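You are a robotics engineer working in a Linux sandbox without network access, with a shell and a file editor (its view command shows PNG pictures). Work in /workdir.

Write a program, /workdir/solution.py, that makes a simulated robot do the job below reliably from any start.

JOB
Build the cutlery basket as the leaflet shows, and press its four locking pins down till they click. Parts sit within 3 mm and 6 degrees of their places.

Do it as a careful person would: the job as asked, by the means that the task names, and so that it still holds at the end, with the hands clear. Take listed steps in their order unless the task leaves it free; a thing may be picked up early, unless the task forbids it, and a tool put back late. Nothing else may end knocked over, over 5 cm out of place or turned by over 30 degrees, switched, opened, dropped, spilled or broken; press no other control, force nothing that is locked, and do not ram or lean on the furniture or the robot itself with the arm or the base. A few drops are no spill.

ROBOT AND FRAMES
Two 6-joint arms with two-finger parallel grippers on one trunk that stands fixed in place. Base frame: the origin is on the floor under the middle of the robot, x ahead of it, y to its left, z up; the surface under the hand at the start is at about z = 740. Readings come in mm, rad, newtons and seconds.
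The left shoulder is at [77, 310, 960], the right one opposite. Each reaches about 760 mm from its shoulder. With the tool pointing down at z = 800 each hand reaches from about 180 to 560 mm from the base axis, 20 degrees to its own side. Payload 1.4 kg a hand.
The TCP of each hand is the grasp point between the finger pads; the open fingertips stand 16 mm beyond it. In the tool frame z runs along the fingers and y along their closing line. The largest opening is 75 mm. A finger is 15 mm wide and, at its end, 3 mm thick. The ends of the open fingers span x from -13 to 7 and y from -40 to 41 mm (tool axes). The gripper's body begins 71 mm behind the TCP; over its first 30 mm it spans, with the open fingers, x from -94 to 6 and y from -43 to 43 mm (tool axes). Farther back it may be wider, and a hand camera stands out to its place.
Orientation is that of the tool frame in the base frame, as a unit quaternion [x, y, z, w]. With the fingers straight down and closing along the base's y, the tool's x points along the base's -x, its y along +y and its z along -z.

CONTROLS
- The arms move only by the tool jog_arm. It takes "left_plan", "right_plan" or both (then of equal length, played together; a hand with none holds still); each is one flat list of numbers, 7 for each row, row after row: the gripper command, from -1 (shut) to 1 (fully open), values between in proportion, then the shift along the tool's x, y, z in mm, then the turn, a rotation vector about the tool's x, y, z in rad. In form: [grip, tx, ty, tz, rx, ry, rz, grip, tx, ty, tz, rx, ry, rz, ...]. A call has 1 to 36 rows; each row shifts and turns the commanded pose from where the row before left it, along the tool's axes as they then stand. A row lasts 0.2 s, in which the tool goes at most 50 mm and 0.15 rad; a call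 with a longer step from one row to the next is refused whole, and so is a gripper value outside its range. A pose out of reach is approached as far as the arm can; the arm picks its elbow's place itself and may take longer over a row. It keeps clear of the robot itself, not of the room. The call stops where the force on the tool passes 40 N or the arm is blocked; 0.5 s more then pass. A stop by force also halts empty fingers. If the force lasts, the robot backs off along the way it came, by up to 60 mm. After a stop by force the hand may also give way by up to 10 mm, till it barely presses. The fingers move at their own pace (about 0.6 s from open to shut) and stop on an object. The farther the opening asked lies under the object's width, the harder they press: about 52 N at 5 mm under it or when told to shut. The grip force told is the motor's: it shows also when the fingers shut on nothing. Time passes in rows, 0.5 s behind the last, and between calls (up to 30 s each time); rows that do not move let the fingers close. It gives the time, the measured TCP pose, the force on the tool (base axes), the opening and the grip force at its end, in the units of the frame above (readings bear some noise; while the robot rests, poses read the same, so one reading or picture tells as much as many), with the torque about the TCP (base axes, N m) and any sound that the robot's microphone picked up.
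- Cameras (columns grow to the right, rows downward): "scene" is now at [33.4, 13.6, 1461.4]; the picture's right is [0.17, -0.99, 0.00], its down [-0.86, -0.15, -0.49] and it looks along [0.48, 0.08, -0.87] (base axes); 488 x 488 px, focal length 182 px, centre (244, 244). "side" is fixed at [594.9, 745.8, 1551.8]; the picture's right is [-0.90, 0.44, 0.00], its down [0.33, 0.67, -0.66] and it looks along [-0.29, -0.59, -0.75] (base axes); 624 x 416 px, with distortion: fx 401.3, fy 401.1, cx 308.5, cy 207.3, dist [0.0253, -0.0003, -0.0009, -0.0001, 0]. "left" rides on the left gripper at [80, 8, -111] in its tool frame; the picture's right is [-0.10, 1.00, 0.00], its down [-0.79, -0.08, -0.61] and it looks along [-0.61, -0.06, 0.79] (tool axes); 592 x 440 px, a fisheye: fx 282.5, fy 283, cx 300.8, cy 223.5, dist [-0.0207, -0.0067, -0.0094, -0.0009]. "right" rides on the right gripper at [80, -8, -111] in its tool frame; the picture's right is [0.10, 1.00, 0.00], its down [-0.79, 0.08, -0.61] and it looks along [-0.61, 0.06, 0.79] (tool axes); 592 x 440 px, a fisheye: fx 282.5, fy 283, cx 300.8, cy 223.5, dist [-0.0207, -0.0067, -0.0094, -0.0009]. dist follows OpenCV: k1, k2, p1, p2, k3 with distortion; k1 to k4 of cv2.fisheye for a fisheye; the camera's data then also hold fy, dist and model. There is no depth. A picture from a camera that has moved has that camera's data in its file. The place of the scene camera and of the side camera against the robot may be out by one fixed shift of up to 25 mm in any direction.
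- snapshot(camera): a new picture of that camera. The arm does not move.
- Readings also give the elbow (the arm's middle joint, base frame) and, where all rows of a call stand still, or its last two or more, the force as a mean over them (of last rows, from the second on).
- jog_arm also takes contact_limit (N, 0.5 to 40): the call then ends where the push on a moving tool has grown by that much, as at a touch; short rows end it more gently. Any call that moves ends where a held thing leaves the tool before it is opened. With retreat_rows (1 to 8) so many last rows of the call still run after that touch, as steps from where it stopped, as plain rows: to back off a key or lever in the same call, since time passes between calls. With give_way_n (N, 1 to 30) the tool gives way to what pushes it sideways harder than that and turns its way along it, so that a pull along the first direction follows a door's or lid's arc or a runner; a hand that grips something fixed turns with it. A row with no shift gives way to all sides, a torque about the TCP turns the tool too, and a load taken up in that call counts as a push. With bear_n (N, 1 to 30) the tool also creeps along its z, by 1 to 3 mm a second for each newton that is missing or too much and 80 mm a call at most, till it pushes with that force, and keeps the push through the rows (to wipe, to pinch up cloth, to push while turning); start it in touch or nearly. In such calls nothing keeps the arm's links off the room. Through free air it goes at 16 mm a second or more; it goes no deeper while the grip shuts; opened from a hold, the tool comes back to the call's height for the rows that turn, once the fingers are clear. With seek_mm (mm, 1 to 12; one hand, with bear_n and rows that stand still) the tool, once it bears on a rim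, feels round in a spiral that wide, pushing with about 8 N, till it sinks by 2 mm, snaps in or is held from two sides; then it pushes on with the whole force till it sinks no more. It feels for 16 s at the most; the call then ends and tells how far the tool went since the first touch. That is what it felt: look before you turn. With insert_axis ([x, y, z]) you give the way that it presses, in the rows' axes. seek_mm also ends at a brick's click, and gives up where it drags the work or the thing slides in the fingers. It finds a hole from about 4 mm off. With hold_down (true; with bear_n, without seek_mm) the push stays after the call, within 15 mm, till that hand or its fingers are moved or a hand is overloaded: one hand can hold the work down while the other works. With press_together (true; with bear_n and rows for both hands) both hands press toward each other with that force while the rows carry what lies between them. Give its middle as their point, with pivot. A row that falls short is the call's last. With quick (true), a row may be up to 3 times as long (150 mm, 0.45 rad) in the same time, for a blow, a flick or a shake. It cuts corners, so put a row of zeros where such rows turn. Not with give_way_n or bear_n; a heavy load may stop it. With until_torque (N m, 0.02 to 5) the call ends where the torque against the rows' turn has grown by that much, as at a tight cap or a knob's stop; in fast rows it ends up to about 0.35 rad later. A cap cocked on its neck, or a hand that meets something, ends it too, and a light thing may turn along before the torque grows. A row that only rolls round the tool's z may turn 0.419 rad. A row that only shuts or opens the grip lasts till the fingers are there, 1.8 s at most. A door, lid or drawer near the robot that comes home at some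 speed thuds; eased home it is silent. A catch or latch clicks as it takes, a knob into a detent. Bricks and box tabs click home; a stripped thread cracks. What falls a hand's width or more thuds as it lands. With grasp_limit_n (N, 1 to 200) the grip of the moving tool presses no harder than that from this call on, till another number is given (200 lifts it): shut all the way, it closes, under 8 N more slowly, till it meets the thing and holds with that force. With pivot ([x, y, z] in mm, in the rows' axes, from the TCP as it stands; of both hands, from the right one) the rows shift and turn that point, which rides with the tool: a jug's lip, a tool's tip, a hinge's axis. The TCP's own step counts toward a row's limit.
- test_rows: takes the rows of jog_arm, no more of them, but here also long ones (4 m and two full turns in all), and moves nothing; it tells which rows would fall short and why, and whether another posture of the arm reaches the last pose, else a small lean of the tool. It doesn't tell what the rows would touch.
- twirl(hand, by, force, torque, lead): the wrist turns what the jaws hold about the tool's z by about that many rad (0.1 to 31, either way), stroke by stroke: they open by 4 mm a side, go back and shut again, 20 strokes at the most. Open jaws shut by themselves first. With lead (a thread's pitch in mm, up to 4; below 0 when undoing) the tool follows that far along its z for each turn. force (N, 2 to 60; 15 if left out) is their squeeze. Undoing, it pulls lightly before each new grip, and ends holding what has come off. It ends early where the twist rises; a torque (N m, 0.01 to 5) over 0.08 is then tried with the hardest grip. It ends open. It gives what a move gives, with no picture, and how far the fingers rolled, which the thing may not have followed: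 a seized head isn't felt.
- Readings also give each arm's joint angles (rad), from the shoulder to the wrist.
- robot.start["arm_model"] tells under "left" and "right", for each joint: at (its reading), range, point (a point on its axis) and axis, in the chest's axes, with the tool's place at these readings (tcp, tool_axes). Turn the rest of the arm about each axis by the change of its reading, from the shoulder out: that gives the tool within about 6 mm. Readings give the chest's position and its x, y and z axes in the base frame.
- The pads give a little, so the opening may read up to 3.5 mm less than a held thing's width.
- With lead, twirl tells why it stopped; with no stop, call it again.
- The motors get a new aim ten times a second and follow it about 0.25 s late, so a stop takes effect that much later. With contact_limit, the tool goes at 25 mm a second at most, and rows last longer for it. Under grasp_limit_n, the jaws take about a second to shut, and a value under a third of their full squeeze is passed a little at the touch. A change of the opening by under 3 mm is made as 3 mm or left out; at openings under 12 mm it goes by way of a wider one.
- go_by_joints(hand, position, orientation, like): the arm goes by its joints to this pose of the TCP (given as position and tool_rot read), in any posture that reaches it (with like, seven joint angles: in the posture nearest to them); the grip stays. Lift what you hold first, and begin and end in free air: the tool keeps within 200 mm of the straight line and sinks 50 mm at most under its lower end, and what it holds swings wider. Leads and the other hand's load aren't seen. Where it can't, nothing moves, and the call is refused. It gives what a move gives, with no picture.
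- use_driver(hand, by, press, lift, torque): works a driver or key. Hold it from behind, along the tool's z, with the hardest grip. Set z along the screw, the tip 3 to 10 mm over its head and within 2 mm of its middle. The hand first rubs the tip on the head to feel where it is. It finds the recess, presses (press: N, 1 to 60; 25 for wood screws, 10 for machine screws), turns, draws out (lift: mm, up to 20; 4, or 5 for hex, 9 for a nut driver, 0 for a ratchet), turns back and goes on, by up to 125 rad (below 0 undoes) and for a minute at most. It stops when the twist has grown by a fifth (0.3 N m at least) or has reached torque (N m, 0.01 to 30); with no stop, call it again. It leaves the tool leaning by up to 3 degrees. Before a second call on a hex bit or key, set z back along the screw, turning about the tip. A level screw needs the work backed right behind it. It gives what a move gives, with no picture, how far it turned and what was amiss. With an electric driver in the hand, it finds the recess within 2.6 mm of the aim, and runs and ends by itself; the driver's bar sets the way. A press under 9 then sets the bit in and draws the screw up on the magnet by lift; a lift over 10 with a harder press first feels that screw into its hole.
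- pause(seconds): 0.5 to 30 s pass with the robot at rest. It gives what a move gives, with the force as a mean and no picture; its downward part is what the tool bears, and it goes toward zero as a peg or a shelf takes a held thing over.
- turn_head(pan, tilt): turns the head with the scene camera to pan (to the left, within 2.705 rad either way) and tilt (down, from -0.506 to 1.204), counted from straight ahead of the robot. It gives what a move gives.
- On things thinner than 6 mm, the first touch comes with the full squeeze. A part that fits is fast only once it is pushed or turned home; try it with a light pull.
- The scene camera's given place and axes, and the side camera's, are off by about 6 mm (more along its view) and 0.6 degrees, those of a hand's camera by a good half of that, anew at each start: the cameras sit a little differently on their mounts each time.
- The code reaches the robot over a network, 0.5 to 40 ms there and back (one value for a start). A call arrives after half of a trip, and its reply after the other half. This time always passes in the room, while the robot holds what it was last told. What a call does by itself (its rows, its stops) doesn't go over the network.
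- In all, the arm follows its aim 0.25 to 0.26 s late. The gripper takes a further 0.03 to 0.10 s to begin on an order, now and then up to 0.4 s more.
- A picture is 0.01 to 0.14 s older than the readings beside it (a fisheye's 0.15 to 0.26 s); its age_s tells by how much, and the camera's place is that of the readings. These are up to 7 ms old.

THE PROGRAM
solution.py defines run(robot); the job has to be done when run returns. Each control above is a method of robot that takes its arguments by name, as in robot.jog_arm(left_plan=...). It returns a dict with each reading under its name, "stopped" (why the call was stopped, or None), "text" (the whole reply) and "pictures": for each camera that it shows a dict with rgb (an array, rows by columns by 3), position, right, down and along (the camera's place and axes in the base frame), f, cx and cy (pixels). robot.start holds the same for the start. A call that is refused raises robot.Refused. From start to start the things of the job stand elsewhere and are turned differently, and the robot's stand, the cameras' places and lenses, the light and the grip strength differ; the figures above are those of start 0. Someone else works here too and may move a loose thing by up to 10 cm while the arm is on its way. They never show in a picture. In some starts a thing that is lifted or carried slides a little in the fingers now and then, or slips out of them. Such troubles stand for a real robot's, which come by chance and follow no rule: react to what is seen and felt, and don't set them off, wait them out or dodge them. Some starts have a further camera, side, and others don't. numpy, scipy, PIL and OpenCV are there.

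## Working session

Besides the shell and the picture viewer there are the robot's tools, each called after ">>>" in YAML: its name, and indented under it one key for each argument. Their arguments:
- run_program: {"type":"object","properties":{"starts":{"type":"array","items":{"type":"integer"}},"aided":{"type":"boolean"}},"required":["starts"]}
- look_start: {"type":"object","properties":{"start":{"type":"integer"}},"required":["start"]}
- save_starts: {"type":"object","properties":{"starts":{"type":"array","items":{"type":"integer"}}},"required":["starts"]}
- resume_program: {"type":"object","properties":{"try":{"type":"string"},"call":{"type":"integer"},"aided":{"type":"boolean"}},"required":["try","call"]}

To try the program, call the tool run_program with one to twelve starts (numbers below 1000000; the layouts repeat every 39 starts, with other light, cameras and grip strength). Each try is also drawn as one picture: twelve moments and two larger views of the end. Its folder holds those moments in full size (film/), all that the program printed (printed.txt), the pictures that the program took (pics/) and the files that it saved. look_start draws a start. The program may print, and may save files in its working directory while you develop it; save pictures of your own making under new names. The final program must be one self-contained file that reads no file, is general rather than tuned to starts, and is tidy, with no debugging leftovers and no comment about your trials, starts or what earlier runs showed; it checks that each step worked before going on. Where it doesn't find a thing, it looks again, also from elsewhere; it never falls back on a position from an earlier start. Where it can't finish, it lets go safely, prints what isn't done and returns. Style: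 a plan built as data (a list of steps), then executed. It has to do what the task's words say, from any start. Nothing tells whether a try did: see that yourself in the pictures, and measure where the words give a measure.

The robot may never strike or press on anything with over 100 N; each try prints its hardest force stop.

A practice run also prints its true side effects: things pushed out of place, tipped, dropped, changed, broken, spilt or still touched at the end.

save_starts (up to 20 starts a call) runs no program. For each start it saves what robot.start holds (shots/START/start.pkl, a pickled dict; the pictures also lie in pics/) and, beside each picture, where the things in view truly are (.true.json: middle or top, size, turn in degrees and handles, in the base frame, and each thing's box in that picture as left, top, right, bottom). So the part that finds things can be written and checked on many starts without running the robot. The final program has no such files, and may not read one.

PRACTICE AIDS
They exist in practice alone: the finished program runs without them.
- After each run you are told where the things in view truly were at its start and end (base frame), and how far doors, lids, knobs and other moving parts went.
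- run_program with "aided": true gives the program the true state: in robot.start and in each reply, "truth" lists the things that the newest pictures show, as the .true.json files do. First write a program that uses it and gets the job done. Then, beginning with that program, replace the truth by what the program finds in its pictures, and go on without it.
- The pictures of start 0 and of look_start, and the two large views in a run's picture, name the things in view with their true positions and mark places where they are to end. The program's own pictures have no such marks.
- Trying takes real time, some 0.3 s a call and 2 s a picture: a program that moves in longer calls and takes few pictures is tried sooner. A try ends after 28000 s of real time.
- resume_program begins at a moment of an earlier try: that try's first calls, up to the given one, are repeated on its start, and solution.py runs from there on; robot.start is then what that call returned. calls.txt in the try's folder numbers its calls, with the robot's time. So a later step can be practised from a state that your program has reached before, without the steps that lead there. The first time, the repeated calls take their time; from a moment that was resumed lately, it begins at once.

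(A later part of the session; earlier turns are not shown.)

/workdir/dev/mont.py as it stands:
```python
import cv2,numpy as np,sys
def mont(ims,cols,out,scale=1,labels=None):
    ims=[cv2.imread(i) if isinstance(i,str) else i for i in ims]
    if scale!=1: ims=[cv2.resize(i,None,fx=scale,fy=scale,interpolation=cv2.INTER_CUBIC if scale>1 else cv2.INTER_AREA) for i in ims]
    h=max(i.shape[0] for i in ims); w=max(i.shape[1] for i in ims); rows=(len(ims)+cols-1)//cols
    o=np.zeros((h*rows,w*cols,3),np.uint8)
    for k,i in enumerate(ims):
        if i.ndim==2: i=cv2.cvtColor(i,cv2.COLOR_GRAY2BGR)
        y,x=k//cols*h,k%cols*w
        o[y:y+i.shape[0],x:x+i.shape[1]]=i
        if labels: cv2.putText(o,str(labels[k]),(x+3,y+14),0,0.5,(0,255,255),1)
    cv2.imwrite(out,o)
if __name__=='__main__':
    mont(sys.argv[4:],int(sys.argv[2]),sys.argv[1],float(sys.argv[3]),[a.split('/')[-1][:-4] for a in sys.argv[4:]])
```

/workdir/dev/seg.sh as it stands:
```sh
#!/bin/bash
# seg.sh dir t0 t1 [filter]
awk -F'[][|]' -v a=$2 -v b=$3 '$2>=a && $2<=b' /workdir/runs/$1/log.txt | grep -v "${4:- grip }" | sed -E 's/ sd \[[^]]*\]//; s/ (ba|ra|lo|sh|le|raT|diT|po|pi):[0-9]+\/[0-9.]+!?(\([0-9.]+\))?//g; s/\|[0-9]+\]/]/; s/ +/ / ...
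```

>>> run_program:
  starts: [1,9,22,26,37,5,3,8,11,13,15,17]
  aided: true

```text
start 1: the program ran to its end; ended at 1006 s after 570 calls; force stops 0; side effects: none; picture: runs/019_start1/film.png
truly, at the start (base frame, mm): cutlery basket middle [491.0, -43.0, 775.0], turned 170.0 degrees; long divider middle [453.0, 208.0, 782.0], turned -3.0 degrees; long divider middle [450.0, 163.0, 782.0], turned -3.0 degrees; short divider middle [461.0, 343.0, 782.0], turned -3.0 degrees; short divider middle [458.0, 298.0, 782.0], turned -3.0 degrees; short divider middle [455.0, 253.0, 782.0], turned -3.0 degrees; top rail middle [435.0, -340.0, 751.0], turned 0.0 degrees; corner post middle [360.0, -313.0, 784.0], turned -90.0 degrees; corner post middle [410.0, -313.0, 784.0], turned -90.0 degrees; corner post middle [460.0, -313.0, 784.0], turned -90.0 degrees; corner post middle [517.0, -261.0, 765.0], turned 45.0 degrees; locking pin middle [360.0, -369.0, 797.0], turned -90.0 degrees; locking pin middle [410.0, -369.0, 797.0], turned -90.0 degrees; locking pin middle [460.0, -369.0, 797.0], turned -90.0 degrees; locking pin middle [511.0, -367.0, 797.0], turned -90.0 degrees; divider tray middle [455.0, 253.0, 752.0], turned -93.0 degrees
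truly, at the end (base frame, mm): cutlery basket middle [396.0, -43.0, 775.0], turned 180.0 degrees; long divider middle [396.0, -9.0, 783.0], turned 0.0 degrees; long divider middle [395.0, -75.0, 783.0], turned 0.0 degrees; short divider middle [328.0, -42.0, 783.0], turned -90.0 degrees; short divider middle [395.0, -42.0, 783.0], turned -90.0 degrees; short divider middle [463.0, -43.0, 783.0], turned -90.0 degrees; top rail middle [395.0, -43.0, 862.0], turned 0.0 degrees; corner post middle [270.0, 49.0, 832.0], turned -92.0 degrees; corner post middle [522.0, 47.0, 832.0], turned -42.0 degrees; corner post middle [521.0, -134.0, 832.0], turned -68.0 degrees; corner post middle [269.0, -133.0, 832.0], turned -126.0 degrees; locking pin middle [269.0, -133.0, 835.0], turned -31.0 degrees; locking pin middle [270.0, 49.0, 835.0], turned 0.0 degrees; locking pin middle [522.0, 48.0, 835.0], turned -47.0 degrees; locking pin middle [521.0, -134.0, 835.0], turned -60.0 degrees; rail tray middle [449.0, -313.0, 762.0], turned -91.0 degrees
The basket is built and its four pins are locked.
1005.6 199 1747

start 9: the program ran to its end; ended at 1010 s after 502 calls; force stops 0; side effects: none; picture: runs/019_start9/film.png
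truly, at the start (base frame, mm): cutlery basket middle [601.0, -28.0, 775.0], turned -96.0 degrees; long divider middle [520.0, 241.0, 782.0], turned -3.0 degrees; long divider middle [518.0, 196.0, 782.0], turned -3.0 degrees; short divider middle [527.0, 376.0, 782.0], turned -3.0 degrees; short divider middle [525.0, 331.0, 782.0], turned -3.0 degrees; short divider middle [523.0, 286.0, 782.0], turned -3.0 degrees; top rail middle [535.0, -340.0, 751.0], turned 0.0 degrees; corner post middle [409.0, -365.0, 772.0], turned 141.0 degrees; corner post middle [456.0, -261.0, 765.0], turned 171.0 degrees; corner post middle [418.0, -244.0, 769.0], turned 173.0 degrees; corner post middle [736.0, -224.0, 766.0], turned 34.0 degrees; locking pin middle [460.0, -369.0, 797.0], turned -90.0 degrees; locking pin middle [510.0, -369.0, 797.0], turned -90.0 degrees; locking pin middle [560.0, -369.0, 797.0], turned -90.0 degrees; locking pin middle [611.0, -367.0, 797.0], turned -90.0 degrees; divider tray middle [523.0, 286.0, 752.0], turned -93.0 degrees
truly, at the end (base frame, mm): cutlery basket middle [450.0, -6.0, 775.0], turned -90.0 degrees; long divider middle [483.0, -5.0, 783.0], turned -89.0 degrees; long divider middle [417.0, -6.0, 783.0], turned -89.0 degrees; short divider middle [451.0, -73.0, 783.0], turned 0.0 degrees; short divider middle [450.0, -6.0, 783.0], turned 0.0 degrees; short divider middle [449.0, 61.0, 783.0], turned 0.0 degrees; top rail middle [521.0, -334.0, 751.0], turned 1.0 degrees; corner post middle [541.0, -132.0, 832.0], turned -81.0 degrees; corner post middle [359.0, -133.0, 832.0], turned -37.0 degrees; corner post middle [540.0, 121.0, 832.0], turned -96.0 degrees; corner post middle [737.0, -224.0, 766.0], turned 34.0 degrees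; locking pin middle [462.0, -369.0, 797.0], turned -86.0 degrees; locking pin middle [511.0, -369.0, 797.0], turned -90.0 degrees; locking pin middle [560.0, -369.0, 797.0], turned -90.0 degrees; locking pin middle [612.0, -367.0, 797.0], turned -90.0 degrees; rail tray middle [535.0, -340.0, 762.0], turned -90.0 degrees
Setback: the fingers don't get round the post
Setback: the post isn't where it was
Setback: the rail tray isn't where it was
Setback: the right arm can't reach its goal
Setback: the right arm can't reach its goal
Setback: no hand can take a post to its seat
Setback: no hand can take a post to its seat
Setback: no hand can take a post to its seat
Setback: no hand can take a post to its seat
Setback: no hand can take a post to its seat
Not done: fit post 4 of 4; fit rail 1 of 1; fit pin 1 of 4; fit pin 2 of 4; fit pin 3 of 4; fit pin 4 of 4; press pin 1 of 4 till it clicks; press pin 2 of 4 till it clicks; press pin 3 of 4 till it clicks; press pin 4 of 4 till it clicks; check the basket; take the hands away
1010.1 173 1698

start 22: the program ran to its end; ended at 1191 s after 657 calls; force stops 0; side effects: none; picture: runs/019_start22/film.png
truly, at the start (base frame, mm): cutlery basket middle [438.0, -66.0, 775.0], turned 16.0 degrees; long divider middle [425.0, 239.0, 782.0], turned 1.0 degrees; long divider middle [426.0, 194.0, 782.0], turned 1.0 degrees; short divider middle [422.0, 374.0, 782.0], turned 1.0 degrees; short divider middle [423.0, 329.0, 782.0], turned 1.0 degrees; short divider middle [424.0, 284.0, 782.0], turned 1.0 degrees; top rail middle [435.0, -390.0, 751.0], turned 0.0 degrees; corner post middle [360.0, -363.0, 784.0], turned -90.0 degrees; corner post middle [410.0, -363.0, 784.0], turned -90.0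 degrees; corner post middle [437.0, -219.0, 751.0], turned 0.0 degrees; corner post middle [516.0, -219.0, 751.0], turned 12.0 degrees; locking pin middle [360.0, -419.0, 797.0], turned -90.0 degrees; locking pin middle [410.0, -419.0, 797.0], turned -90.0 degrees; locking pin middle [460.0, -419.0, 797.0], turned -90.0 degrees; locking pin middle [511.0, -417.0, 797.0], turned -90.0 degrees; divider tray middle [424.0, 284.0, 752.0], turned -89.0 degrees
truly, at the end (base frame, mm): cutlery basket middle [346.0, -8.0, 775.0], turned 90.0 degrees; long divider middle [379.0, -7.0, 783.0], turned -90.0 degrees; long divider middle [313.0, -8.0, 783.0], turned -90.0 degrees; short divider middle [347.0, -7.0, 783.0], turned 0.0 degrees; short divider middle [346.0, 60.0, 783.0], turned 0.0 degrees; short divider middle [347.0, -74.0, 783.0], turned 0.0 degrees; top rail middle [346.0, -7.0, 862.0], turned 90.0 degrees; corner post middle [256.0, -134.0, 832.0], turned -89.0 degrees; corner post middle [255.0, 118.0, 832.0], turned -73.0 degrees; corner post middle [437.0, 119.0, 832.0], turned 158.0 degrees; corner post middle [438.0, -133.0, 832.0], turned -77.0 degrees; locking pin middle [256.0, -134.0, 835.0], turned -14.0 degrees; locking pin middle [438.0, -133.0, 836.0], turned -46.0 degrees; locking pin middle [255.0, 118.0, 835.0], turned 0.0 degrees; locking pin middle [437.0, 119.0, 835.0], turned -30.0 degrees; rail tray middle [452.0, -359.0, 762.0], turned -91.0 degrees
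The basket is built and its four pins are locked.
1191.1 234 2016

start 26: the program ran to its end; ended at 1221 s after 668 calls; force stops 0; side effects: none; picture: runs/019_start26/film.png
truly, at the start (base frame, mm): cutlery basket middle [536.0, 44.0, 775.0], turned -89.0 degrees; long divider middle [542.0, 314.0, 782.0], turned -7.0 degrees; long divider middle [537.0, 270.0, 782.0], turned -7.0 degrees; short divider middle [557.0, 449.0, 782.0], turned -7.0 degrees; short divider middle [552.0, 404.0, 782.0], turned -7.0 degrees; short divider middle [547.0, 359.0, 782.0], turned -7.0 degrees; top rail middle [535.0, -290.0, 751.0], turned 0.0 degrees; corner post middle [460.0, -263.0, 784.0], turned -90.0 degrees; corner post middle [510.0, -263.0, 784.0], turned -90.0 degrees; corner post middle [575.0, -125.0, 768.0], turned -120.0 degrees; corner post middle [525.0, -146.0, 775.0], turned 166.0 degrees; locking pin middle [461.0, -319.0, 797.0], turned -90.0 degrees; locking pin middle [510.0, -319.0, 797.0], turned -90.0 degrees; locking pin middle [560.0, -319.0, 797.0], turned -90.0 degrees; locking pin middle [611.0, -317.0, 797.0], turned -90.0 degrees; divider tray middle [547.0, 359.0, 752.0], turned -97.0 degrees
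truly, at the end (base frame, mm): cutlery basket middle [470.0, 17.0, 775.0], turned -90.0 degrees; long divider middle [437.0, 17.0, 783.0], turned -90.0 degrees; long divider middle [503.0, 17.0, 783.0], turned -90.0 degrees; short divider middle [471.0, 84.0, 783.0], turned 0.0 degrees; short divider middle [470.0, 17.0, 783.0], turned 0.0 degrees; short divider middle [470.0, -50.0, 783.0], turned 0.0 degrees; top rail middle [470.0, 17.0, 862.0], turned 90.0 degrees; corner post middle [561.0, 143.0, 832.0], turned -113.0 degrees; corner post middle [379.0, 143.0, 832.0], turned -22.0 degrees; corner post middle [379.0, -109.0, 832.0], turned 158.0 degrees; corner post middle [561.0, -109.0, 832.0], turned -121.0 degrees; locking pin middle [379.0, -109.0, 835.0], turned -47.0 degrees; locking pin middle [561.0, -109.0, 835.0], turned -76.0 degrees; locking pin middle [561.0, 143.0, 835.0], turned -45.0 degrees; locking pin middle [379.0, 143.0, 836.0], turned -29.0 degrees; divider tray middle [547.0, 359.0, 752.0], turned -97.0 degrees
Setback: a pin hasn't clicked
Setback: the right arm was stopped in row 5 (right hand): the arm was blocked (hand on something outside); the commanded pose is now the measured one
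The basket is built and its four pins are locked.
1220.6 225 2196

start 37: the program ran to its end; ended at 1351 s after 732 calls; force stops 0; side effects: none; picture: runs/019_start37/film.png
truly, at the start (base frame, mm): cutlery basket middle [498.0, -62.0, 775.0], turned -82.0 degrees; long divider middle [484.0, 214.0, 782.0], turned -6.0 degrees; long divider middle [480.0, 169.0, 782.0], turned -6.0 degrees; short divider middle [498.0, 348.0, 782.0], turned -6.0 degrees; short divider middle [493.0, 303.0, 782.0], turned -6.0 degrees; short divider middle [489.0, 259.0, 782.0], turned -6.0 degrees; top rail middle [485.0, -390.0, 751.0], turned 0.0 degrees; corner post middle [410.0, -363.0, 784.0], turned -90.0 degrees; corner post middle [393.0, -330.0, 759.0], turned 87.0 degrees; corner post middle [660.0, -248.0, 775.0], turned -148.0 degrees; corner post middle [556.0, -233.0, 751.0], turned -61.0 degrees; locking pin middle [410.0, -419.0, 797.0], turned -90.0 degrees; locking pin middle [460.0, -419.0, 797.0], turned -90.0 degrees; locking pin middle [510.0, -419.0, 797.0], turned -90.0 degrees; locking pin middle [561.0, -417.0, 797.0], turned -90.0 degrees; divider tray middle [489.0, 259.0, 752.0], turned -96.0 degrees
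truly, at the end (base frame, mm): 
Setback: the fingers don't get round the post
Setback: the right arm was stopped in row 8 (right hand): the held thing left the tool; the commanded pose is now the measured one
Setback: the fingers don't get round the pin
Setback: the fingers don't get round the pin
The basket is built and its four pins are locked.
1351.3 256 2275

start 5: the program ran to its end; ended at 688 s after 375 calls; force stops 0; side effects: basket short is still touched; picture: runs/019_start5/film.png
truly, at the start (base frame, mm): cutlery basket middle [358.0, 14.0, 775.0], turned -171.0 degrees; long divider middle [351.0, 277.0, 782.0], turned 8.0 degrees; long divider middle [358.0, 233.0, 782.0], turned 8.0 degrees; short divider middle [332.0, 411.0, 782.0], turned 8.0 degrees; short divider middle [339.0, 367.0, 782.0], turned 8.0 degrees; short divider middle [345.0, 322.0, 782.0], turned 8.0 degrees; top rail middle [335.0, -290.0, 751.0], turned 0.0 degrees; corner post middle [260.0, -263.0, 784.0], turned -90.0 degrees; corner post middle [361.0, -124.0, 751.0], turned -47.0 degrees; corner post middle [307.0, -367.0, 764.0], turned 45.0 degrees; corner post middle [491.0, -145.0, 775.0], turned 111.0 degrees; locking pin middle [261.0, -319.0, 797.0], turned -90.0 degrees; locking pin middle [310.0, -319.0, 797.0], turned -90.0 degrees; locking pin middle [360.0, -319.0, 797.0], turned -90.0 degrees; locking pin middle [411.0, -317.0, 797.0], turned -90.0 degrees; divider tray middle [345.0, 322.0, 752.0], turned -82.0 degrees
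truly, at the end (base frame, mm): cutlery basket middle [339.0, -20.0, 775.0], turned -165.0 degrees; long divider middle [347.0, -52.0, 783.0], turned 15.0 degrees; long divider middle [330.0, 11.0, 783.0], turned 15.0 degrees; short divider middle [270.0, -43.0, 869.0], turned -75.0 degrees; short divider middle [339.0, -20.0, 783.0], turned -75.0 degrees; short divider middle [404.0, -3.0, 783.0], turned -75.0 degrees; top rail middle [335.0, -291.0, 751.0], turned 0.0 degrees; corner post middle [260.0, -265.0, 784.0], turned -90.0 degrees; corner post middle [408.0, -265.0, 784.0], turned 23.0 degrees; corner post middle [359.0, -264.0, 784.0], turned 127.0 degrees; corner post middle [311.0, -263.0, 784.0], turned 156.0 degrees; locking pin middle [262.0, -321.0, 797.0], turned -90.0 degrees; locking pin middle [311.0, -320.0, 797.0], turned -90.0 degrees; locking pin middle [360.0, -320.0, 797.0], turned -90.0 degrees; locking pin middle [412.0, -318.0, 797.0], turned -90.0 degrees; rail tray middle [335.0, -292.0, 762.0], turned -90.0 degrees
Setback: the right arm was stopped in row 8 (right hand): the held thing left the tool; the commanded pose is now the measured one
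Setback: the basket isn't where it was
Setback: it found no way there; nothing moved
Setback: it found no way there; nothing moved
Setback: the right arm fell short of its aim
Setback: it found no way there; nothing moved
Setback: it found no way there; nothing moved
Setback: the right arm fell short of its aim
Not done: fit short divider 3 of 3; fit post 1 of 4; fit post 2 of 4; fit post 3 of 4; fit post 4 of 4; fit rail 1 of 1; fit pin 1 of 4; fit pin 2 of 4; fit pin 3 of 4; fit pin 4 of 4; press pin 1 of 4 till it clicks; press pin 2 of 4 till it clicks; press pin 3 of 4 till it clicks; press pin 4 of 4 till it clicks; check the basket; take the hands away
Setback: the left arm fell short of its aim
Setback: the right arm fell short of its aim
Setback: the left arm fell short of its aim
Setback: the right arm fell short of its aim
Setback: the right arm fell short of its aim
Setback: the right arm fell short of its aim
Setback: the right arm fell short of its aim
688.4 123 1146

start 3: the program ran to its end; ended at 1104 s after 614 calls; force stops 0; side effects: none; picture: runs/019_start3/film.png
truly, at the start (base frame, mm): cutlery basket middle [537.0, -112.0, 775.0], turned 3.0 degrees; long divider middle [475.0, 186.0, 782.0], turned 0.0 degrees; long divider middle [475.0, 141.0, 782.0], turned 0.0 degrees; short divider middle [475.0, 321.0, 782.0], turned 0.0 degrees; short divider middle [475.0, 276.0, 782.0], turned 0.0 degrees; short divider middle [475.0, 231.0, 782.0], turned 0.0 degrees; top rail middle [476.0, -398.0, 751.0], turned -5.0 degrees; corner post middle [404.0, -365.0, 784.0], turned -95.0 degrees; corner post middle [446.0, -243.0, 782.0], turned -71.0 degrees; corner post middle [504.0, -373.0, 784.0], turned -95.0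 degrees; corner post middle [553.0, -377.0, 784.0], turned -95.0 degrees; locking pin middle [400.0, -420.0, 797.0], turned -95.0 degrees; locking pin middle [450.0, -424.0, 797.0], turned -95.0 degrees; locking pin middle [499.0, -428.0, 797.0], turned -95.0 degrees; locking pin middle [551.0, -431.0, 797.0], turned -95.0 degrees; divider tray middle [475.0, 231.0, 752.0], turned -90.0 degrees
truly, at the end (base frame, mm): cutlery basket middle [392.0, -68.0, 775.0], turned 90.0 degrees; long divider middle [424.0, -67.0, 783.0], turned -90.0 degrees; long divider middle [358.0, -68.0, 783.0], turned -90.0 degrees; short divider middle [391.0, -67.0, 783.0], turned 0.0 degrees; short divider middle [392.0, -134.0, 783.0], turned 0.0 degrees; short divider middle [391.0, 0.0, 783.0], turned 0.0 degrees; top rail middle [391.0, -68.0, 862.0], turned 90.0 degrees; corner post middle [483.0, -194.0, 832.0], turned -74.0 degrees; corner post middle [300.0, -194.0, 832.0], turned 96.0 degrees; corner post middle [482.0, 59.0, 832.0], turned -34.0 degrees; corner post middle [300.0, 58.0, 832.0], turned -90.0 degrees; locking pin middle [483.0, -193.0, 835.0], turned -60.0 degrees; locking pin middle [301.0, -194.0, 835.0], turned -45.0 degrees; locking pin middle [300.0, 58.0, 835.0], turned -15.0 degrees; locking pin middle [482.0, 59.0, 836.0], turned -45.0 degrees; rail tray middle [495.0, -359.0, 762.0], turned -96.0 degrees
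The basket is built and its four pins are locked.
1104.4 220 1882

start 8: the program ran to its end; ended at 1319 s after 700 calls; force stops 0; side effects: none; picture: runs/019_start8/film.png
truly, at the start (base frame, mm): cutlery basket middle [351.0, 47.0, 775.0], turned 77.0 degrees; long divider middle [381.0, 366.0, 782.0], turned -6.0 degrees; long divider middle [376.0, 321.0, 782.0], turned -6.0 degrees; short divider middle [394.0, 500.0, 782.0], turned -6.0 degrees; short divider middle [390.0, 455.0, 782.0], turned -6.0 degrees; short divider middle [385.0, 411.0, 782.0], turned -6.0 degrees; top rail middle [377.0, -273.0, 751.0], turned -2.0 degrees; corner post middle [303.0, -244.0, 784.0], turned -92.0 degrees; corner post middle [477.0, -217.0, 759.0], turned -58.0 degrees; corner post middle [403.0, -247.0, 784.0], turned -92.0 degrees; corner post middle [453.0, -248.0, 784.0], turned -92.0 degrees; locking pin middle [302.0, -299.0, 797.0], turned -92.0 degrees; locking pin middle [351.0, -301.0, 797.0], turned -92.0 degrees; locking pin middle [401.0, -302.0, 797.0], turned -92.0 degrees; locking pin middle [453.0, -302.0, 797.0], turned -92.0 degrees; divider tray middle [385.0, 411.0, 752.0], turned -96.0 degrees
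truly, at the end (base frame, mm): cutlery basket middle [351.0, 48.0, 775.0], turned 78.0 degrees; long divider middle [319.0, 55.0, 783.0], turned -102.0 degrees; long divider middle [383.0, 41.0, 783.0], turned -102.0 degrees; short divider middle [336.0, -17.0, 783.0], turned -12.0 degrees; short divider middle [351.0, 48.0, 783.0], turned -12.0 degrees; short divider middle [365.0, 113.0, 783.0], turned -12.0 degrees; top rail middle [351.0, 47.0, 862.0], turned 78.0 degrees; corner post middle [289.0, 190.0, 832.0], turned -104.0 degrees; corner post middle [235.0, -56.0, 832.0], turned 114.0 degrees; corner post middle [467.0, 151.0, 832.0], turned -31.0 degrees; corner post middle [413.0, -95.0, 832.0], turned -118.0 degrees; locking pin middle [467.0, 151.0, 836.0], turned -58.0 degrees; locking pin middle [235.0, -56.0, 835.0], turned -72.0 degrees; locking pin middle [413.0, -95.0, 836.0], turned -58.0 degrees; locking pin middle [290.0, 190.0, 835.0], turned -41.0 degrees; divider tray middle [385.0, 411.0, 752.0], turned -96.0 degrees
Setback: the post isn't where it was
Setback: the fingers don't get round the post
The basket is built and its four pins are locked.
1318.8 245 2220

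start 11: the program ran to its end; ended at 1129 s after 627 calls; force stops 0; side effects: none; picture: runs/019_start11/film.png
truly, at the start (base frame, mm): cutlery basket middle [532.0, 37.0, 775.0], turned -75.0 degrees; long divider middle [542.0, 310.0, 782.0], turned 1.0 degrees; long divider middle [542.0, 265.0, 782.0], turned 1.0 degrees; short divider middle [541.0, 445.0, 782.0], turned 1.0 degrees; short divider middle [541.0, 400.0, 782.0], turned 1.0 degrees; short divider middle [542.0, 355.0, 782.0], turned 1.0 degrees; top rail middle [518.0, -285.0, 751.0], turned 0.0 degrees; corner post middle [443.0, -259.0, 784.0], turned -90.0 degrees; corner post middle [493.0, -258.0, 784.0], turned -90.0 degrees; corner post middle [463.0, -206.0, 765.0], turned 170.0 degrees; corner post middle [593.0, -258.0, 784.0], turned -90.0 degrees; locking pin middle [444.0, -314.0, 797.0], turned -90.0 degrees; locking pin middle [494.0, -314.0, 797.0], turned -90.0 degrees; locking pin middle [543.0, -314.0, 797.0], turned -90.0 degrees; locking pin middle [595.0, -312.0, 797.0], turned -90.0 degrees; divider tray middle [542.0, 355.0, 752.0], turned -89.0 degrees
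truly, at the end (base frame, mm): cutlery basket middle [451.0, 3.0, 775.0], turned -92.0 degrees; long divider middle [484.0, 2.0, 783.0], turned -92.0 degrees; long divider middle [418.0, 4.0, 783.0], turned -92.0 degrees; short divider middle [449.0, -64.0, 783.0], turned -1.0 degrees; short divider middle [451.0, 3.0, 783.0], turned -2.0 degrees; short divider middle [453.0, 70.0, 783.0], turned -2.0 degrees; top rail middle [450.0, 3.0, 862.0], turned 88.0 degrees; corner post middle [363.0, 131.0, 832.0], turned -27.0 degrees; corner post middle [539.0, -125.0, 832.0], turned -70.0 degrees; corner post middle [546.0, 126.0, 832.0], turned 59.0 degrees; corner post middle [357.0, -120.0, 832.0], turned -64.0 degrees; locking pin middle [364.0, 132.0, 835.0], turned -16.0 degrees; locking pin middle [357.0, -120.0, 835.0], turned -116.0 degrees; locking pin middle [546.0, 127.0, 835.0], turned -48.0 degrees; locking pin middle [539.0, -125.0, 835.0], turned -32.0 degrees; divider tray middle [542.0, 355.0, 752.0], turned -89.0 degrees
Setback: the pin isn't where it was
The basket is built and its four pins are locked.
1129.4 219 1916

start 13: the program ran to its end; ended at 1119 s after 608 calls; force stops 0; side effects: none; picture: runs/019_start13/film.png
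truly, at the start (base frame, mm): cutlery basket middle [378.0, 70.0, 775.0], turned 176.0 degrees; long divider middle [321.0, 325.0, 782.0], turned -2.0 degrees; long divider middle [320.0, 280.0, 782.0], turned -2.0 degrees; short divider middle [326.0, 460.0, 782.0], turned -2.0 degrees; short divider middle [324.0, 415.0, 782.0], turned -2.0 degrees; short divider middle [323.0, 370.0, 782.0], turned -2.0 degrees; top rail middle [335.0, -240.0, 751.0], turned 0.0 degrees; corner post middle [260.0, -213.0, 784.0], turned -90.0 degrees; corner post middle [310.0, -213.0, 784.0], turned -90.0 degrees; corner post middle [353.0, -96.0, 775.0], turned -148.0 degrees; corner post middle [420.0, -72.0, 751.0], turned -149.0 degrees; locking pin middle [261.0, -269.0, 797.0], turned -90.0 degrees; locking pin middle [310.0, -269.0, 797.0], turned -90.0 degrees; locking pin middle [360.0, -269.0, 797.0], turned -90.0 degrees; locking pin middle [411.0, -267.0, 797.0], turned -90.0 degrees; rail tray middle [335.0, -240.0, 762.0], turned -90.0 degrees
truly, at the end (base frame, mm): cutlery basket middle [365.0, 101.0, 775.0], turned -180.0 degrees; long divider middle [366.0, 135.0, 783.0], turned 0.0 degrees; long divider middle [366.0, 69.0, 783.0], turned 0.0 degrees; short divider middle [298.0, 101.0, 783.0], turned -90.0 degrees; short divider middle [365.0, 101.0, 783.0], turned -90.0 degrees; short divider middle [432.0, 102.0, 783.0], turned -90.0 degrees; top rail middle [365.0, 101.0, 862.0], turned 0.0 degrees; corner post middle [491.0, 193.0, 832.0], turned -23.0 degrees; corner post middle [492.0, 11.0, 832.0], turned -55.0 degrees; corner post middle [239.0, 192.0, 832.0], turned -107.0 degrees; corner post middle [240.0, 10.0, 832.0], turned 23.0 degrees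; locking pin middle [491.0, 193.0, 836.0], turned -30.0 degrees; locking pin middle [240.0, 10.0, 835.0], turned -46.0 degrees; locking pin middle [239.0, 192.0, 835.0], turned -45.0 degrees; locking pin middle [492.0, 11.0, 835.0], turned -60.0 degrees; divider tray middle [323.0, 370.0, 752.0], turned -92.0 degrees
The basket is built and its four pins are locked.
1119.0 205 1943

start 15: the program ran to its end; ended at 1181 s after 638 calls; force stops 0; side effects: none; picture: runs/019_start15/film.png
truly, at the start (base frame, mm): cutlery basket middle [493.0, 15.0, 775.0], turned -1.0 degrees; long divider middle [489.0, 337.0, 782.0], turned -9.0 degrees; long divider middle [483.0, 292.0, 782.0], turned -9.0 degrees; short divider middle [510.0, 470.0, 782.0], turned -9.0 degrees; short divider middle [503.0, 426.0, 782.0], turned -9.0 degrees; short divider middle [496.0, 381.0, 782.0], turned -9.0 degrees; top rail middle [486.0, -279.0, 751.0], turned 0.0 degrees; corner post middle [411.0, -253.0, 784.0], turned -90.0 degrees; corner post middle [461.0, -252.0, 784.0], turned -90.0 degrees; corner post middle [511.0, -252.0, 784.0], turned -90.0 degrees; corner post middle [687.0, -162.0, 766.0], turned -176.0 degrees; locking pin middle [412.0, -308.0, 797.0], turned -90.0 degrees; locking pin middle [461.0, -308.0, 797.0], turned -90.0 degrees; locking pin middle [511.0, -308.0, 797.0], turned -90.0 degrees; locking pin middle [562.0, -306.0, 797.0], turned -90.0 degrees; divider tray middle [496.0, 381.0, 752.0], turned -99.0 degrees
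truly, at the end (base frame, mm): cutlery basket middle [411.0, 17.0, 775.0], turned -90.0 degrees; long divider middle [378.0, 17.0, 783.0], turned -90.0 degrees; long divider middle [444.0, 17.0, 783.0], turned -90.0 degrees; short divider middle [410.0, -50.0, 783.0], turned 0.0 degrees; short divider middle [411.0, 17.0, 783.0], turned 0.0 degrees; short divider middle [412.0, 84.0, 783.0], turned 0.0 degrees; top rail middle [411.0, 16.0, 862.0], turned 89.0 degrees; corner post middle [321.0, 143.0, 832.0], turned -93.0 degrees; corner post middle [501.0, -110.0, 832.0], turned -109.0 degrees; corner post middle [503.0, 141.0, 832.0], turned -23.0 degrees; corner post middle [319.0, -108.0, 832.0], turned 112.0 degrees; locking pin middle [501.0, -110.0, 836.0], turned -75.0 degrees; locking pin middle [319.0, -109.0, 835.0], turned -44.0 degrees; locking pin middle [321.0, 143.0, 835.0], turned -13.0 degrees; locking pin middle [503.0, 142.0, 835.0], turned -61.0 degrees; divider tray middle [496.0, 381.0, 752.0], turned -99.0 degrees
Setback: the right arm fell short of its aim
The basket is built and its four pins are locked.
1180.9 225 2068

start 17: the program ran to its end; ended at 1032 s after 582 calls; force stops 0; side effects: none; picture: runs/019_start17/film.png
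truly, at the start (base frame, mm): cutlery basket middle [405.0, -125.0, 775.0], turned -90.0 degrees; long divider middle [373.0, 124.0, 782.0], turned 1.0 degrees; long divider middle [373.0, 79.0, 782.0], turned 1.0 degrees; short divider middle [371.0, 259.0, 782.0], turned 1.0 degrees; short divider middle [372.0, 214.0, 782.0], turned 1.0 degrees; short divider middle [372.0, 169.0, 782.0], turned 1.0 degrees; top rail middle [381.0, -446.0, 751.0], turned 4.0 degrees; corner post middle [305.0, -425.0, 784.0], turned -86.0 degrees; corner post middle [354.0, -421.0, 784.0], turned -86.0 degrees; corner post middle [501.0, -284.0, 782.0], turned 48.0 degrees; corner post middle [454.0, -413.0, 784.0], turned -86.0 degrees; locking pin middle [309.0, -480.0, 797.0], turned -86.0 degrees; locking pin middle [359.0, -476.0, 797.0], turned -86.0 degrees; locking pin middle [409.0, -473.0, 797.0], turned -86.0 degrees; locking pin middle [460.0, -467.0, 797.0], turned -86.0 degrees; rail tray middle [381.0, -446.0, 762.0], turned -86.0 degrees
truly, at the end (base frame, mm): cutlery basket middle [370.0, -67.0, 775.0], turned -179.0 degrees; long divider middle [369.0, -34.0, 783.0], turned 1.0 degrees; long divider middle [370.0, -100.0, 783.0], turned 1.0 degrees; short divider middle [437.0, -66.0, 783.0], turned -89.0 degrees; short divider middle [370.0, -68.0, 783.0], turned -89.0 degrees; short divider middle [302.0, -68.0, 783.0], turned -89.0 degrees; top rail middle [369.0, -68.0, 862.0], turned 1.0 degrees; corner post middle [242.0, 22.0, 832.0], turned -59.0 degrees; corner post middle [245.0, -161.0, 832.0], turned -66.0 degrees; corner post middle [497.0, -157.0, 832.0], turned -155.0 degrees; corner post middle [494.0, 25.0, 832.0], turned 15.0 degrees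; locking pin middle [245.0, -160.0, 835.0], turned 1.0 degrees; locking pin middle [497.0, -157.0, 836.0], turned -45.0 degrees; locking pin middle [242.0, 22.0, 836.0], turned -14.0 degrees; locking pin middle [494.0, 25.0, 836.0], turned -29.0 degrees; rail tray middle [393.0, -423.0, 762.0], turned -84.0 degrees
The basket is built and its four pins are locked.
1032.2 202 1742
```

```bash
cd /workdir; grep -n "PRINT\|TEXT\|TRUEMOVE\|SEEK\|FOUND\|sweep" runs/019_start5/log.txt | cut -c1-220 | head -50; tail -32 runs/019_start5/calls.txt | cut -c1-200
```

```text
34:[104|43]   TEXT stopped in row 8 (right hand): the held thing left the tool; the commanded pose is now the measured one
35:[104|43] PRINT Setback: the right arm was stopped in row 8 (right hand): the held thing left the tool; the commanded pose is now the measured one
38:[108|47] SEEK post [ 334.5 -252.4  834.3]
43:[122|55]   sweep post 0 False [ 333.9 -252.7  834.2] 0.21
44:[122|55]   sweep post 0 False [ 333.9 -252.7  834.2] 0.21
52:[140|65] FOUND post [ 403.2 -215.9  781. ]
280:[628|324]   TRUEMOVE cutlery basket [358.  14. 775.] [339. -20. 775.]
282:[628|324] PRINT Setback: the basket isn't where it was
284:[630|327] SEEK basket [361.6  15.3 740.6]
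287:[645|332]   sweep basket 0 True [342.4 -16.9 740.9] 0.78
288:[645|332] FOUND basket [342.4 -17.  740.9]
290:[650|333]   TEXT left hand out of reach, approached as far as the arm can: row 20 (row 20: the arm would meet the other arm; short by 27.0 mm and 0.087 rad)
291:[650|334] PRINT Setback: it found no way there; nothing moved
293:[653|337] PRINT Setback: it found no way there; nothing moved
295:[656|339]   TEXT right hand out of reach, approached as far as the arm can: row 5 (row 5: the arm would meet the other arm; short by 3.0 mm and 0.0 rad)
296:[657|340] PRINT Setback: the right arm fell short of its aim
298:[658|342]   TEXT right hand out of reach, approached as far as the arm can: row 2 (row 2: the arm would meet the other arm; short by 9.0 mm and 0.0 rad)
299:[658|343] PRINT Setback: it found no way there; nothing moved
301:[660|345]   TEXT right hand out of reach, approached as far as the arm can: row 2 (row 2: the arm would meet the other arm; short by 7.0 mm and 0.017 rad)
302:[660|346] PRINT Setback: it found no way there; nothing moved
304:[662|348]   TEXT right hand out of reach, approached as far as the arm can: row 2 (row 2: the arm would meet the other arm; short by 13.0 mm and 0.035 rad)
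305:[663|349] PRINT Setback: the right arm fell short of its aim
306:[663|349] PRINT Not done: fit short divider 3 of 3; fit post 1 of 4; fit post 2 of 4; fit post 3 of 4; fit post 4 of 4; fit rail 1 of 1; fit pin 1 of 4; fit pin 2 of 4; fit pin 3 of 4; fit pin 4 of 4; press pin 1 of 
307:[664|350]   TEXT left hand out of reach, approached as far as the arm can: row 1 (row 1: the arm would meet the other arm; short by 12.0 mm and 0.052 rad)
308:[664|351] PRINT Setback: the left arm fell short of its aim
310:[666|353]   TEXT right hand out of reach, approached as far as the arm can: row 3 (row 3: the arm would meet the other arm; short by 12.0 mm and 0.035 rad)
311:[667|354] PRINT Setback: the right arm fell short of its aim
315:[678|362]   TEXT left hand out of reach, approached as far as the arm can: row 1 (row 1: the arm would meet the other arm; short by 16.0 mm and 0.052 rad)
316:[678|363] PRINT Setback: the left arm fell short of its aim
318:[680|365]   TEXT right hand out of reach, approached as far as the arm can: row 2 (row 2: the arm would meet the other arm; short by 11.0 mm and 0.017 rad)
319:[681|366] PRINT Setback: the right arm fell short of its aim
321:[683|368]   TEXT right hand out of reach, approached as far as the arm can: row 1 (row 1: the arm would meet the other arm; short by 24.0 mm and 0.017 rad)
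322:[684|369] PRINT Setback: the right arm fell short of its aim
324:[685|371]   TEXT right hand out of reach, approached as far as the arm can: row 1 (row 1: the arm would meet the other arm; short by 14.0 mm and 0.0 rad)
325:[686|372] PRINT Setback: the right arm fell short of its aim
327:[688|374]   TEXT right hand out of reach, approached as far as the arm can: row 1 (row 1: the arm would meet the other arm; short by 16.0 mm and 0.0 rad)
328:[688|375] PRINT Setback: the right arm fell short of its aim
329:[688|375] PRINT 688.4 123 1146
340 658.5 s jog_arm
341 659.4 s jog_arm
342 660.4 s jog_arm
343 661.3 s jog_arm
344 662.3 s jog_arm
345 663.0 s go_by_joints
346 663.7 s jog_arm
347 664.5 s go_by_joints
348 665.4 s jog_arm
349 666.5 s jog_arm
350 667.3 s go_by_joints
351 668.2 s jog_arm
352 670.2 s jog_arm
353 670.9 s go_by_joints
354 672.9 s jog_arm
355 673.6 s go_by_joints
356 676.7 s jog_arm
357 676.7 s snapshot
358 677.7 s jog_arm
359 678.5 s go_by_joints
360 679.4 s jog_arm
361 680.3 s jog_arm
362 681.1 s go_by_joints
363 682.0 s jog_arm
364 682.8 s jog_arm
365 683.5 s go_by_joints
366 684.4 s jog_arm
367 685.2 s jog_arm
368 685.9 s go_by_joints
369 686.9 s jog_arm
370 687.6 s jog_arm
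371 688.4 s go_by_joints
```

```bash
cd /workdir && grep -n "PRINT\|TEXT\|TRUEMOVE\|SEEK\|FOUND\|sweep\|TAKE\|POSTS\|loose\|RECON" runs/019_start9/log.txt | grep -v divider | cut -c1-220 | head -70
```

```text
23:[72|34]   loose [(0.89, [410.0, -369.0, 771.0]), (0.86, [459.0, -264.0, 766.0]), (0.77, [421.0, -248.0, 769.0]), (0.52, [741.0, -231.0, 768.0]), (0.39, [383.0, -283.0, 753.0])]
26:[91|38]   loose [(0.57, [741.0, -231.0, 768.0]), (0.43, [372.0, -415.0, 771.0]), (0.38, [344.0, -250.0, 773.0]), (0.37, [657.0, -228.0, 765.0]), (0.32, [370.0, -247.0, 776.0])]
29:[114|42]   loose [(0.63, [741.0, -230.0, 768.0]), (0.43, [691.0, -251.0, 759.0]), (0.38, [344.0, -250.0, 773.0]), (0.37, [657.0, -227.0, 765.0]), (0.34, [374.0, -413.0, 770.0])]
30:[114|42] POSTS [([410.0, -369.0, 771.0], 59), ([459.0, -264.0, 766.0], 64), ([421.0, -248.0, 769.0], 88), ([741.0, -230.0, 768.0], 54)]
31:[114|42] TAKE post right cost 3.4 at [ 410.5 -369.   771.5] tool z [0.7, 0.01, -0.71] phi 15 grip [-2.4  0.  18.7] 42 q [-0.3  0.4  2.6 -0.5  1.3 -0.1]
42:[160|55]   RECON post [ 2.8 -2.6  5.3]
54:[176|67] TAKE post right cost 6.1 at [ 459.9 -269.9  773.3] tool z [0.01, -0.51, -0.86] phi 30 grip [-1.6  0.  13.2] 32 q [0.2 0.8 1.6 0.9 2.1 1.8]
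57:[190|72]   RECON post [-1.9 -0.7 -6.2]
60:[193|74]   RECON post [ 0.7  4.5 -0.3]
73:[221|88]   RECON post [-0.7 -1.6 -2.7]
82:[235|98]   RECON post [ 2.4 -1.9  0. ]
84:[235|98] TAKE post right cost 10.6 at [ 419.8 -249.3  765.8] tool z [0.18, 0.51, -0.84] phi -60 grip [-11.9   0.   19.4] 42 q [-0.3  0.7  2.1  0.4  1.   1.7]
89:[252|105]   RECON rail tray [-10.6   1.6   0. ]
90:[252|105]   RECON post [-2.8  0.1 -7.2]
99:[266|112] PRINT Setback: the fingers don't get round the post
102:[271|117] TAKE post right cost 9.2 at [ 417.6 -248.4  766.4] tool z [-0.06, -0.53, -0.84] phi -60 grip [-11.9   0.   19.4] 42 q [ 0.5  1.   1.4  1.1  2.  -0.9]
104:[281|120] PRINT Setback: the post isn't where it was
107:[284|124] SEEK post [ 417.9 -248.5  766.5]
110:[290|128]   sweep post 0 False [ 417.8 -248.5  766.5] 0.13
116:[314|139]   loose [(0.79, [388.0, -236.0, 769.0]), (0.6, [214.0, -431.0, 750.0]), (0.55, [273.0, -439.0, 776.0]), (0.54, [313.0, -38.0, 795.0]), (0.51, [260.0, -333.0, 769.0])]
117:[314|139] POSTS [([463.0, -317.0, 786.0], 0), ([513.0, -317.0, 785.0], 1), ([388.0, -236.0, 769.0], 89), ([744.0, -228.0, 764.0], 41)]
118:[314|139] FOUND post [ 387.8 -235.3  769.5]
119:[314|139] TAKE post right cost 7.6 at [ 387.8 -235.3  769.5] tool z [0.55, 0.57, -0.61] phi 40 grip [ 2.8  0.  24.1] 42 q [-0.1  0.4  2.7 -0.6  0.9 -1. ]
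120:[335|141]   RECON rail tray [-12.9   1.9   0.1]
130:[354|150] PRINT Setback: the rail tray isn't where it was
132:[357|153] SEEK rail tray [ 526.3 -339.8  740.2]
135:[363|157]   sweep rail tray 0 True [ 537.5 -342.4  738.5] 0.68
136:[363|157] FOUND rail tray [ 526.9 -338.7  738.5]
147:[380|168]   RECON rail tray [14.6 -3.3 -0.1]
151:[384|172]   RECON rail tray [-15.2   4.2   0.1]
154:[390|174] TAKE post right cost 7.0 at [ 389.8 -237.3  769.7] tool z [0.54, 0.57, -0.61] phi 40 grip [ 2.8  0.  18.1] 42 q [-0.1  0.4  2.7 -0.6  0.9 -1. ]
167:[422|189]   RECON rail tray [13.3 -0.8 -0. ]
179:[439|201] TAKE basket right cost 2.5 at [606.6 -30.7 740.1] tool z [0.03, 0.26, -0.97] phi -15 grip [-38.4 100.7  58.7] 36 q [ 0.5  1.1  0.9  1.   1.3 -0.9]
185:[468|210]   TRUEMOVE cutlery basket [601. -28. 775.] [437. -23. 786.]
188:[473|214]   TRUEMOVE cutlery basket [437. -23. 786.] [448. -15. 775.]
199:[510|226]   RECON post [-4.3 -0.1 -1.5]
242:[592|274]   RECON post [-0.4  2.1 -4.5]
328:[763|374]   RECON post [3.1 2.5 2.4]
341:[782|388] TAKE post right cost 4.3 at [ 563.7 -316.9  787. ] tool z [0.74, -0.2, -0.65] phi -50 grip [-3.5  0.  15. ] 42 q [ 0.   0.7  2.  -0.3  1.7  0.2]
342:[795|391]   TRUEMOVE cutlery basket [448. -15. 775.] [449.  -7. 775.]
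372:[846|424] TAKE post right cost 2.7 at [ 464.7 -315.   785.1] tool z [0.49, -0.14, -0.86] phi -30 grip [-3.6  0.  10.2] 42 q [-0.   0.5  2.1  0.1  1.7  0.3]
392:[890|448] TAKE post right cost 2.4 at [ 515.4 -315.9  785.4] tool z [0.14, 0.22, -0.97] phi -15 grip [-3.4  0.  11.2] 42 q [-0.1  0.8  1.4  0.9  1.3 -1. ]
414:[930|473] TAKE post right cost 20.0 at [ 742.5 -227.4  768.4] tool z [0.78, 0.01, -0.63] phi -90 grip [-12.   0.   7.] 32 q [0.1 1.4 0.6 0.3 1.6 0.2]
416:[942|475] PRINT Setback: the right arm can't reach its goal
419:[946|479] TAKE post right cost 17.9 at [ 741.4 -228.4  769.2] tool z [0.75, 0.27, -0.61] phi 80 grip [11.3  0.   5. ] 42 q [0.  1.4 0.6 0.3 1.3 0.1]
421:[954|481] PRINT Setback: the right arm can't reach its goal
424:[958|485] PRINT Setback: no hand can take a post to its seat
427:[967|489] PRINT Setback: no hand can take a post to its seat
430:[978|493] PRINT Setback: no hand can take a post to its seat
433:[989|497] PRINT Setback: no hand can take a post to its seat
436:[999|501] PRINT Setback: no hand can take a post to its seat
437:[999|501] PRINT Not done: fit post 4 of 4; fit rail 1 of 1; fit pin 1 of 4; fit pin 2 of 4; fit pin 3 of 4; fit pin 4 of 4; press pin 1 of 4 till it clicks; press pin 2 of 4 till it clicks; press pin 3 of 4 till it c
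438:[1010|502] PRINT 1010.1 173 1698
```

```bash
cd /workdir && dev/seg.sh 019_start5 575 665 "xx"; ls runs/019_start5/*.pkl; cd runs/019_start5; python3 ../../dev/mont.py /tmp/m.png 3 0.8 v116.jpg v117.jpg v118.jpg v119.jpg v120.jpg v121.jpg
```

```text
[576] run 0 [0.4 -1.2 -0.4] [1.1 -1.1 -0.2]
[576] v110 l sh*:26/0.79 rel [1.1 -2.1 79.6][1.1 -4. 80.2] in [69. -0.2 52.2] t-e [-0.4 0.5 0.1] tilt 1
[579] run 0 [-1.4 1.8 -0.3] [-1.2 1.8 -2.8]
[579] v111 l sh*:25/0.84 rel [2.9 0.1 73.3][2.8 -0.1 76.2] in [69. -0.2 52.6] t-e [-0.2 0.4 0.3] tilt 0
[582] run 0 [0.8 -0. 0.2] [-0.2 -0.2 0.7]
[582] v112 l sh*:26/0.83 rel [0.1 -1.2 74.3][0.1 -0.6 73.6] in [69.1 -0.2 52.6] t-e [0.7 0.4 0.1] tilt 1
[587] v113 r sh*:81/0.83(1.9) rel [-0.6 -1.3 75.9][-0.6 -0.9 72.1] in [68.9 -0.2 51.8] t-e [0.8 0.4 -1.] tilt 1
[590] run 10 [-0.3 -0.6 -0.7] [-0.1 -0.5 0.2]
[592] push 3 [361.7 16.1 793.9] F [0.6 -0.6 -0.2]
[592] v114 l sh*:22/0.81 rel [-0.6 0.3 49.7][-0.6 -0.7 49.] in [69. -0.2 52.] t-e [-0. 0.6 -0.4] tilt 1
[592] v115 r sh*:77/0.85 rel [-0.7 0. 49.7][-0.7 -0.7 48.9] in [69.1 -0.2 52.1] t-e [0.2 0.6 -0.3] tilt 1
[593] push 3 [361.7 16.6 793.5] F [-0.4 -0.2 0.6]
[597] push 6 [360.4 14.8 745.5] F [0.3 1.1 12.]
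[599] push 0 [360.9 14.3 746.] F [0.4 0.5 6.3]
[600] grip 24 24.1
[602] v116 r rel [0.4 0.8 0.1][0.4 0.1 0.] t-e [-0.5 0.4 0.9] tilt 0
[602] v117 l rel [0.8 0.5 0.9][0.8 -0.1 1.] t-e [-0.1 0.7 0.1] tilt 0
[602] TAKE short divider left cost 2.6 at [335. 411.7 745.8] tool z [0.26, 0.04, -0.97] phi -15 grip [55.5 0. 69.] 24 q [-0.3 0.5 1.9 0.6 1.5 -0.2]
[612] v118 l 
[615] run 0 [0.9 -0.2 0.7] 
[615] v119 l 
[619] run 22 [-1.2 -0.3 1.] 
[620] grip 0 3.1
[622] FIT short divider seat [295.3 4.5 744.7] basket
[628] TRUEMOVE cutlery basket [358. 14. 775.] [339. -20. 775.]
[628] v120 l sh*:26/0.44! rel [-6.8 2.5 105.][-6.8 2.3 101.6] in [72.1 0. 51.1] t-e [20.2 30.6 -26.3] tilt 4
[628] PRINT Setback: the basket isn't where it was
[629] grip 42 41.6
[630] SEEK basket [361.6 15.3 740.6]
[641] v121 r sh*:0/0.00! 
[645] v122 r sh*:0/0.00! 
[645] sweep basket 0 True [342.4 -16.9 740.9] 0.78
[645] FOUND basket [342.4 -17. 740.9]
[645] FIT short divider seat [277.6 -34.9 745.1] basket
[650] TEXT left hand out of reach, approached as far as the arm can: row 20 (row 20: the arm would meet the other arm; short by 27.0 mm and 0.087 rad)
[650] PRINT Setback: it found no way there; nothing moved
[651] grip 42 40.7
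[653] PRINT Setback: it found no way there; nothing moved
[654] grip 42 41.4
[656] TEXT right hand out of reach, approached as far as the arm can: row 5 (row 5: the arm would meet the other arm; short by 3.0 mm and 0.0 rad)
[657] PRINT Setback: the right arm fell short of its aim
[658] grip 42 41.6
[658] TEXT right hand out of reach, approached as far as the arm can: row 2 (row 2: the arm would meet the other arm; short by 9.0 mm and 0.0 rad)
[658] PRINT Setback: it found no way there; nothing moved
[659] grip 42 41.6
[660] TEXT right hand out of reach, approached as far as the arm can: row 2 (row 2: the arm would meet the other arm; short by 7.0 mm and 0.017 rad)
[660] PRINT Setback: it found no way there; nothing moved
[661] grip 42 41.6
[662] TEXT right hand out of reach, approached as far as the arm can: row 2 (row 2: the arm would meet the other arm; short by 13.0 mm and 0.035 rad)
[663] PRINT Setback: the right arm fell short of its aim
[663] PRINT Not done: fit short divider 3 of 3; fit post 1 of 4; fit post 2 of 4; fit post 3 of 4; fit post 4 of 4; fit rail 1 of 1; fit pin 1 of 4; f
[664] TEXT left hand out of reach, approached as far as the arm can: row 1 (row 1: the arm would meet the other arm; short by 12.0 mm and 0.052 rad)
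[664] PRINT Setback: the left arm fell short of its aim
[665] grip 42 41.6
runs/019_start5/job324.pkl
runs/019_start5/job334.pkl
runs/019_start5/job337.pkl
runs/019_start5/job340.pkl
runs/019_start5/job343.pkl
runs/019_start5/job346.pkl
runs/019_start5/job351.pkl
runs/019_start5/job354.pkl
runs/019_start5/job363.pkl
runs/019_start5/job366.pkl
runs/019_start5/job369.pkl
runs/019_start5/job372.pkl
runs/019_start5/job43.pkl
```

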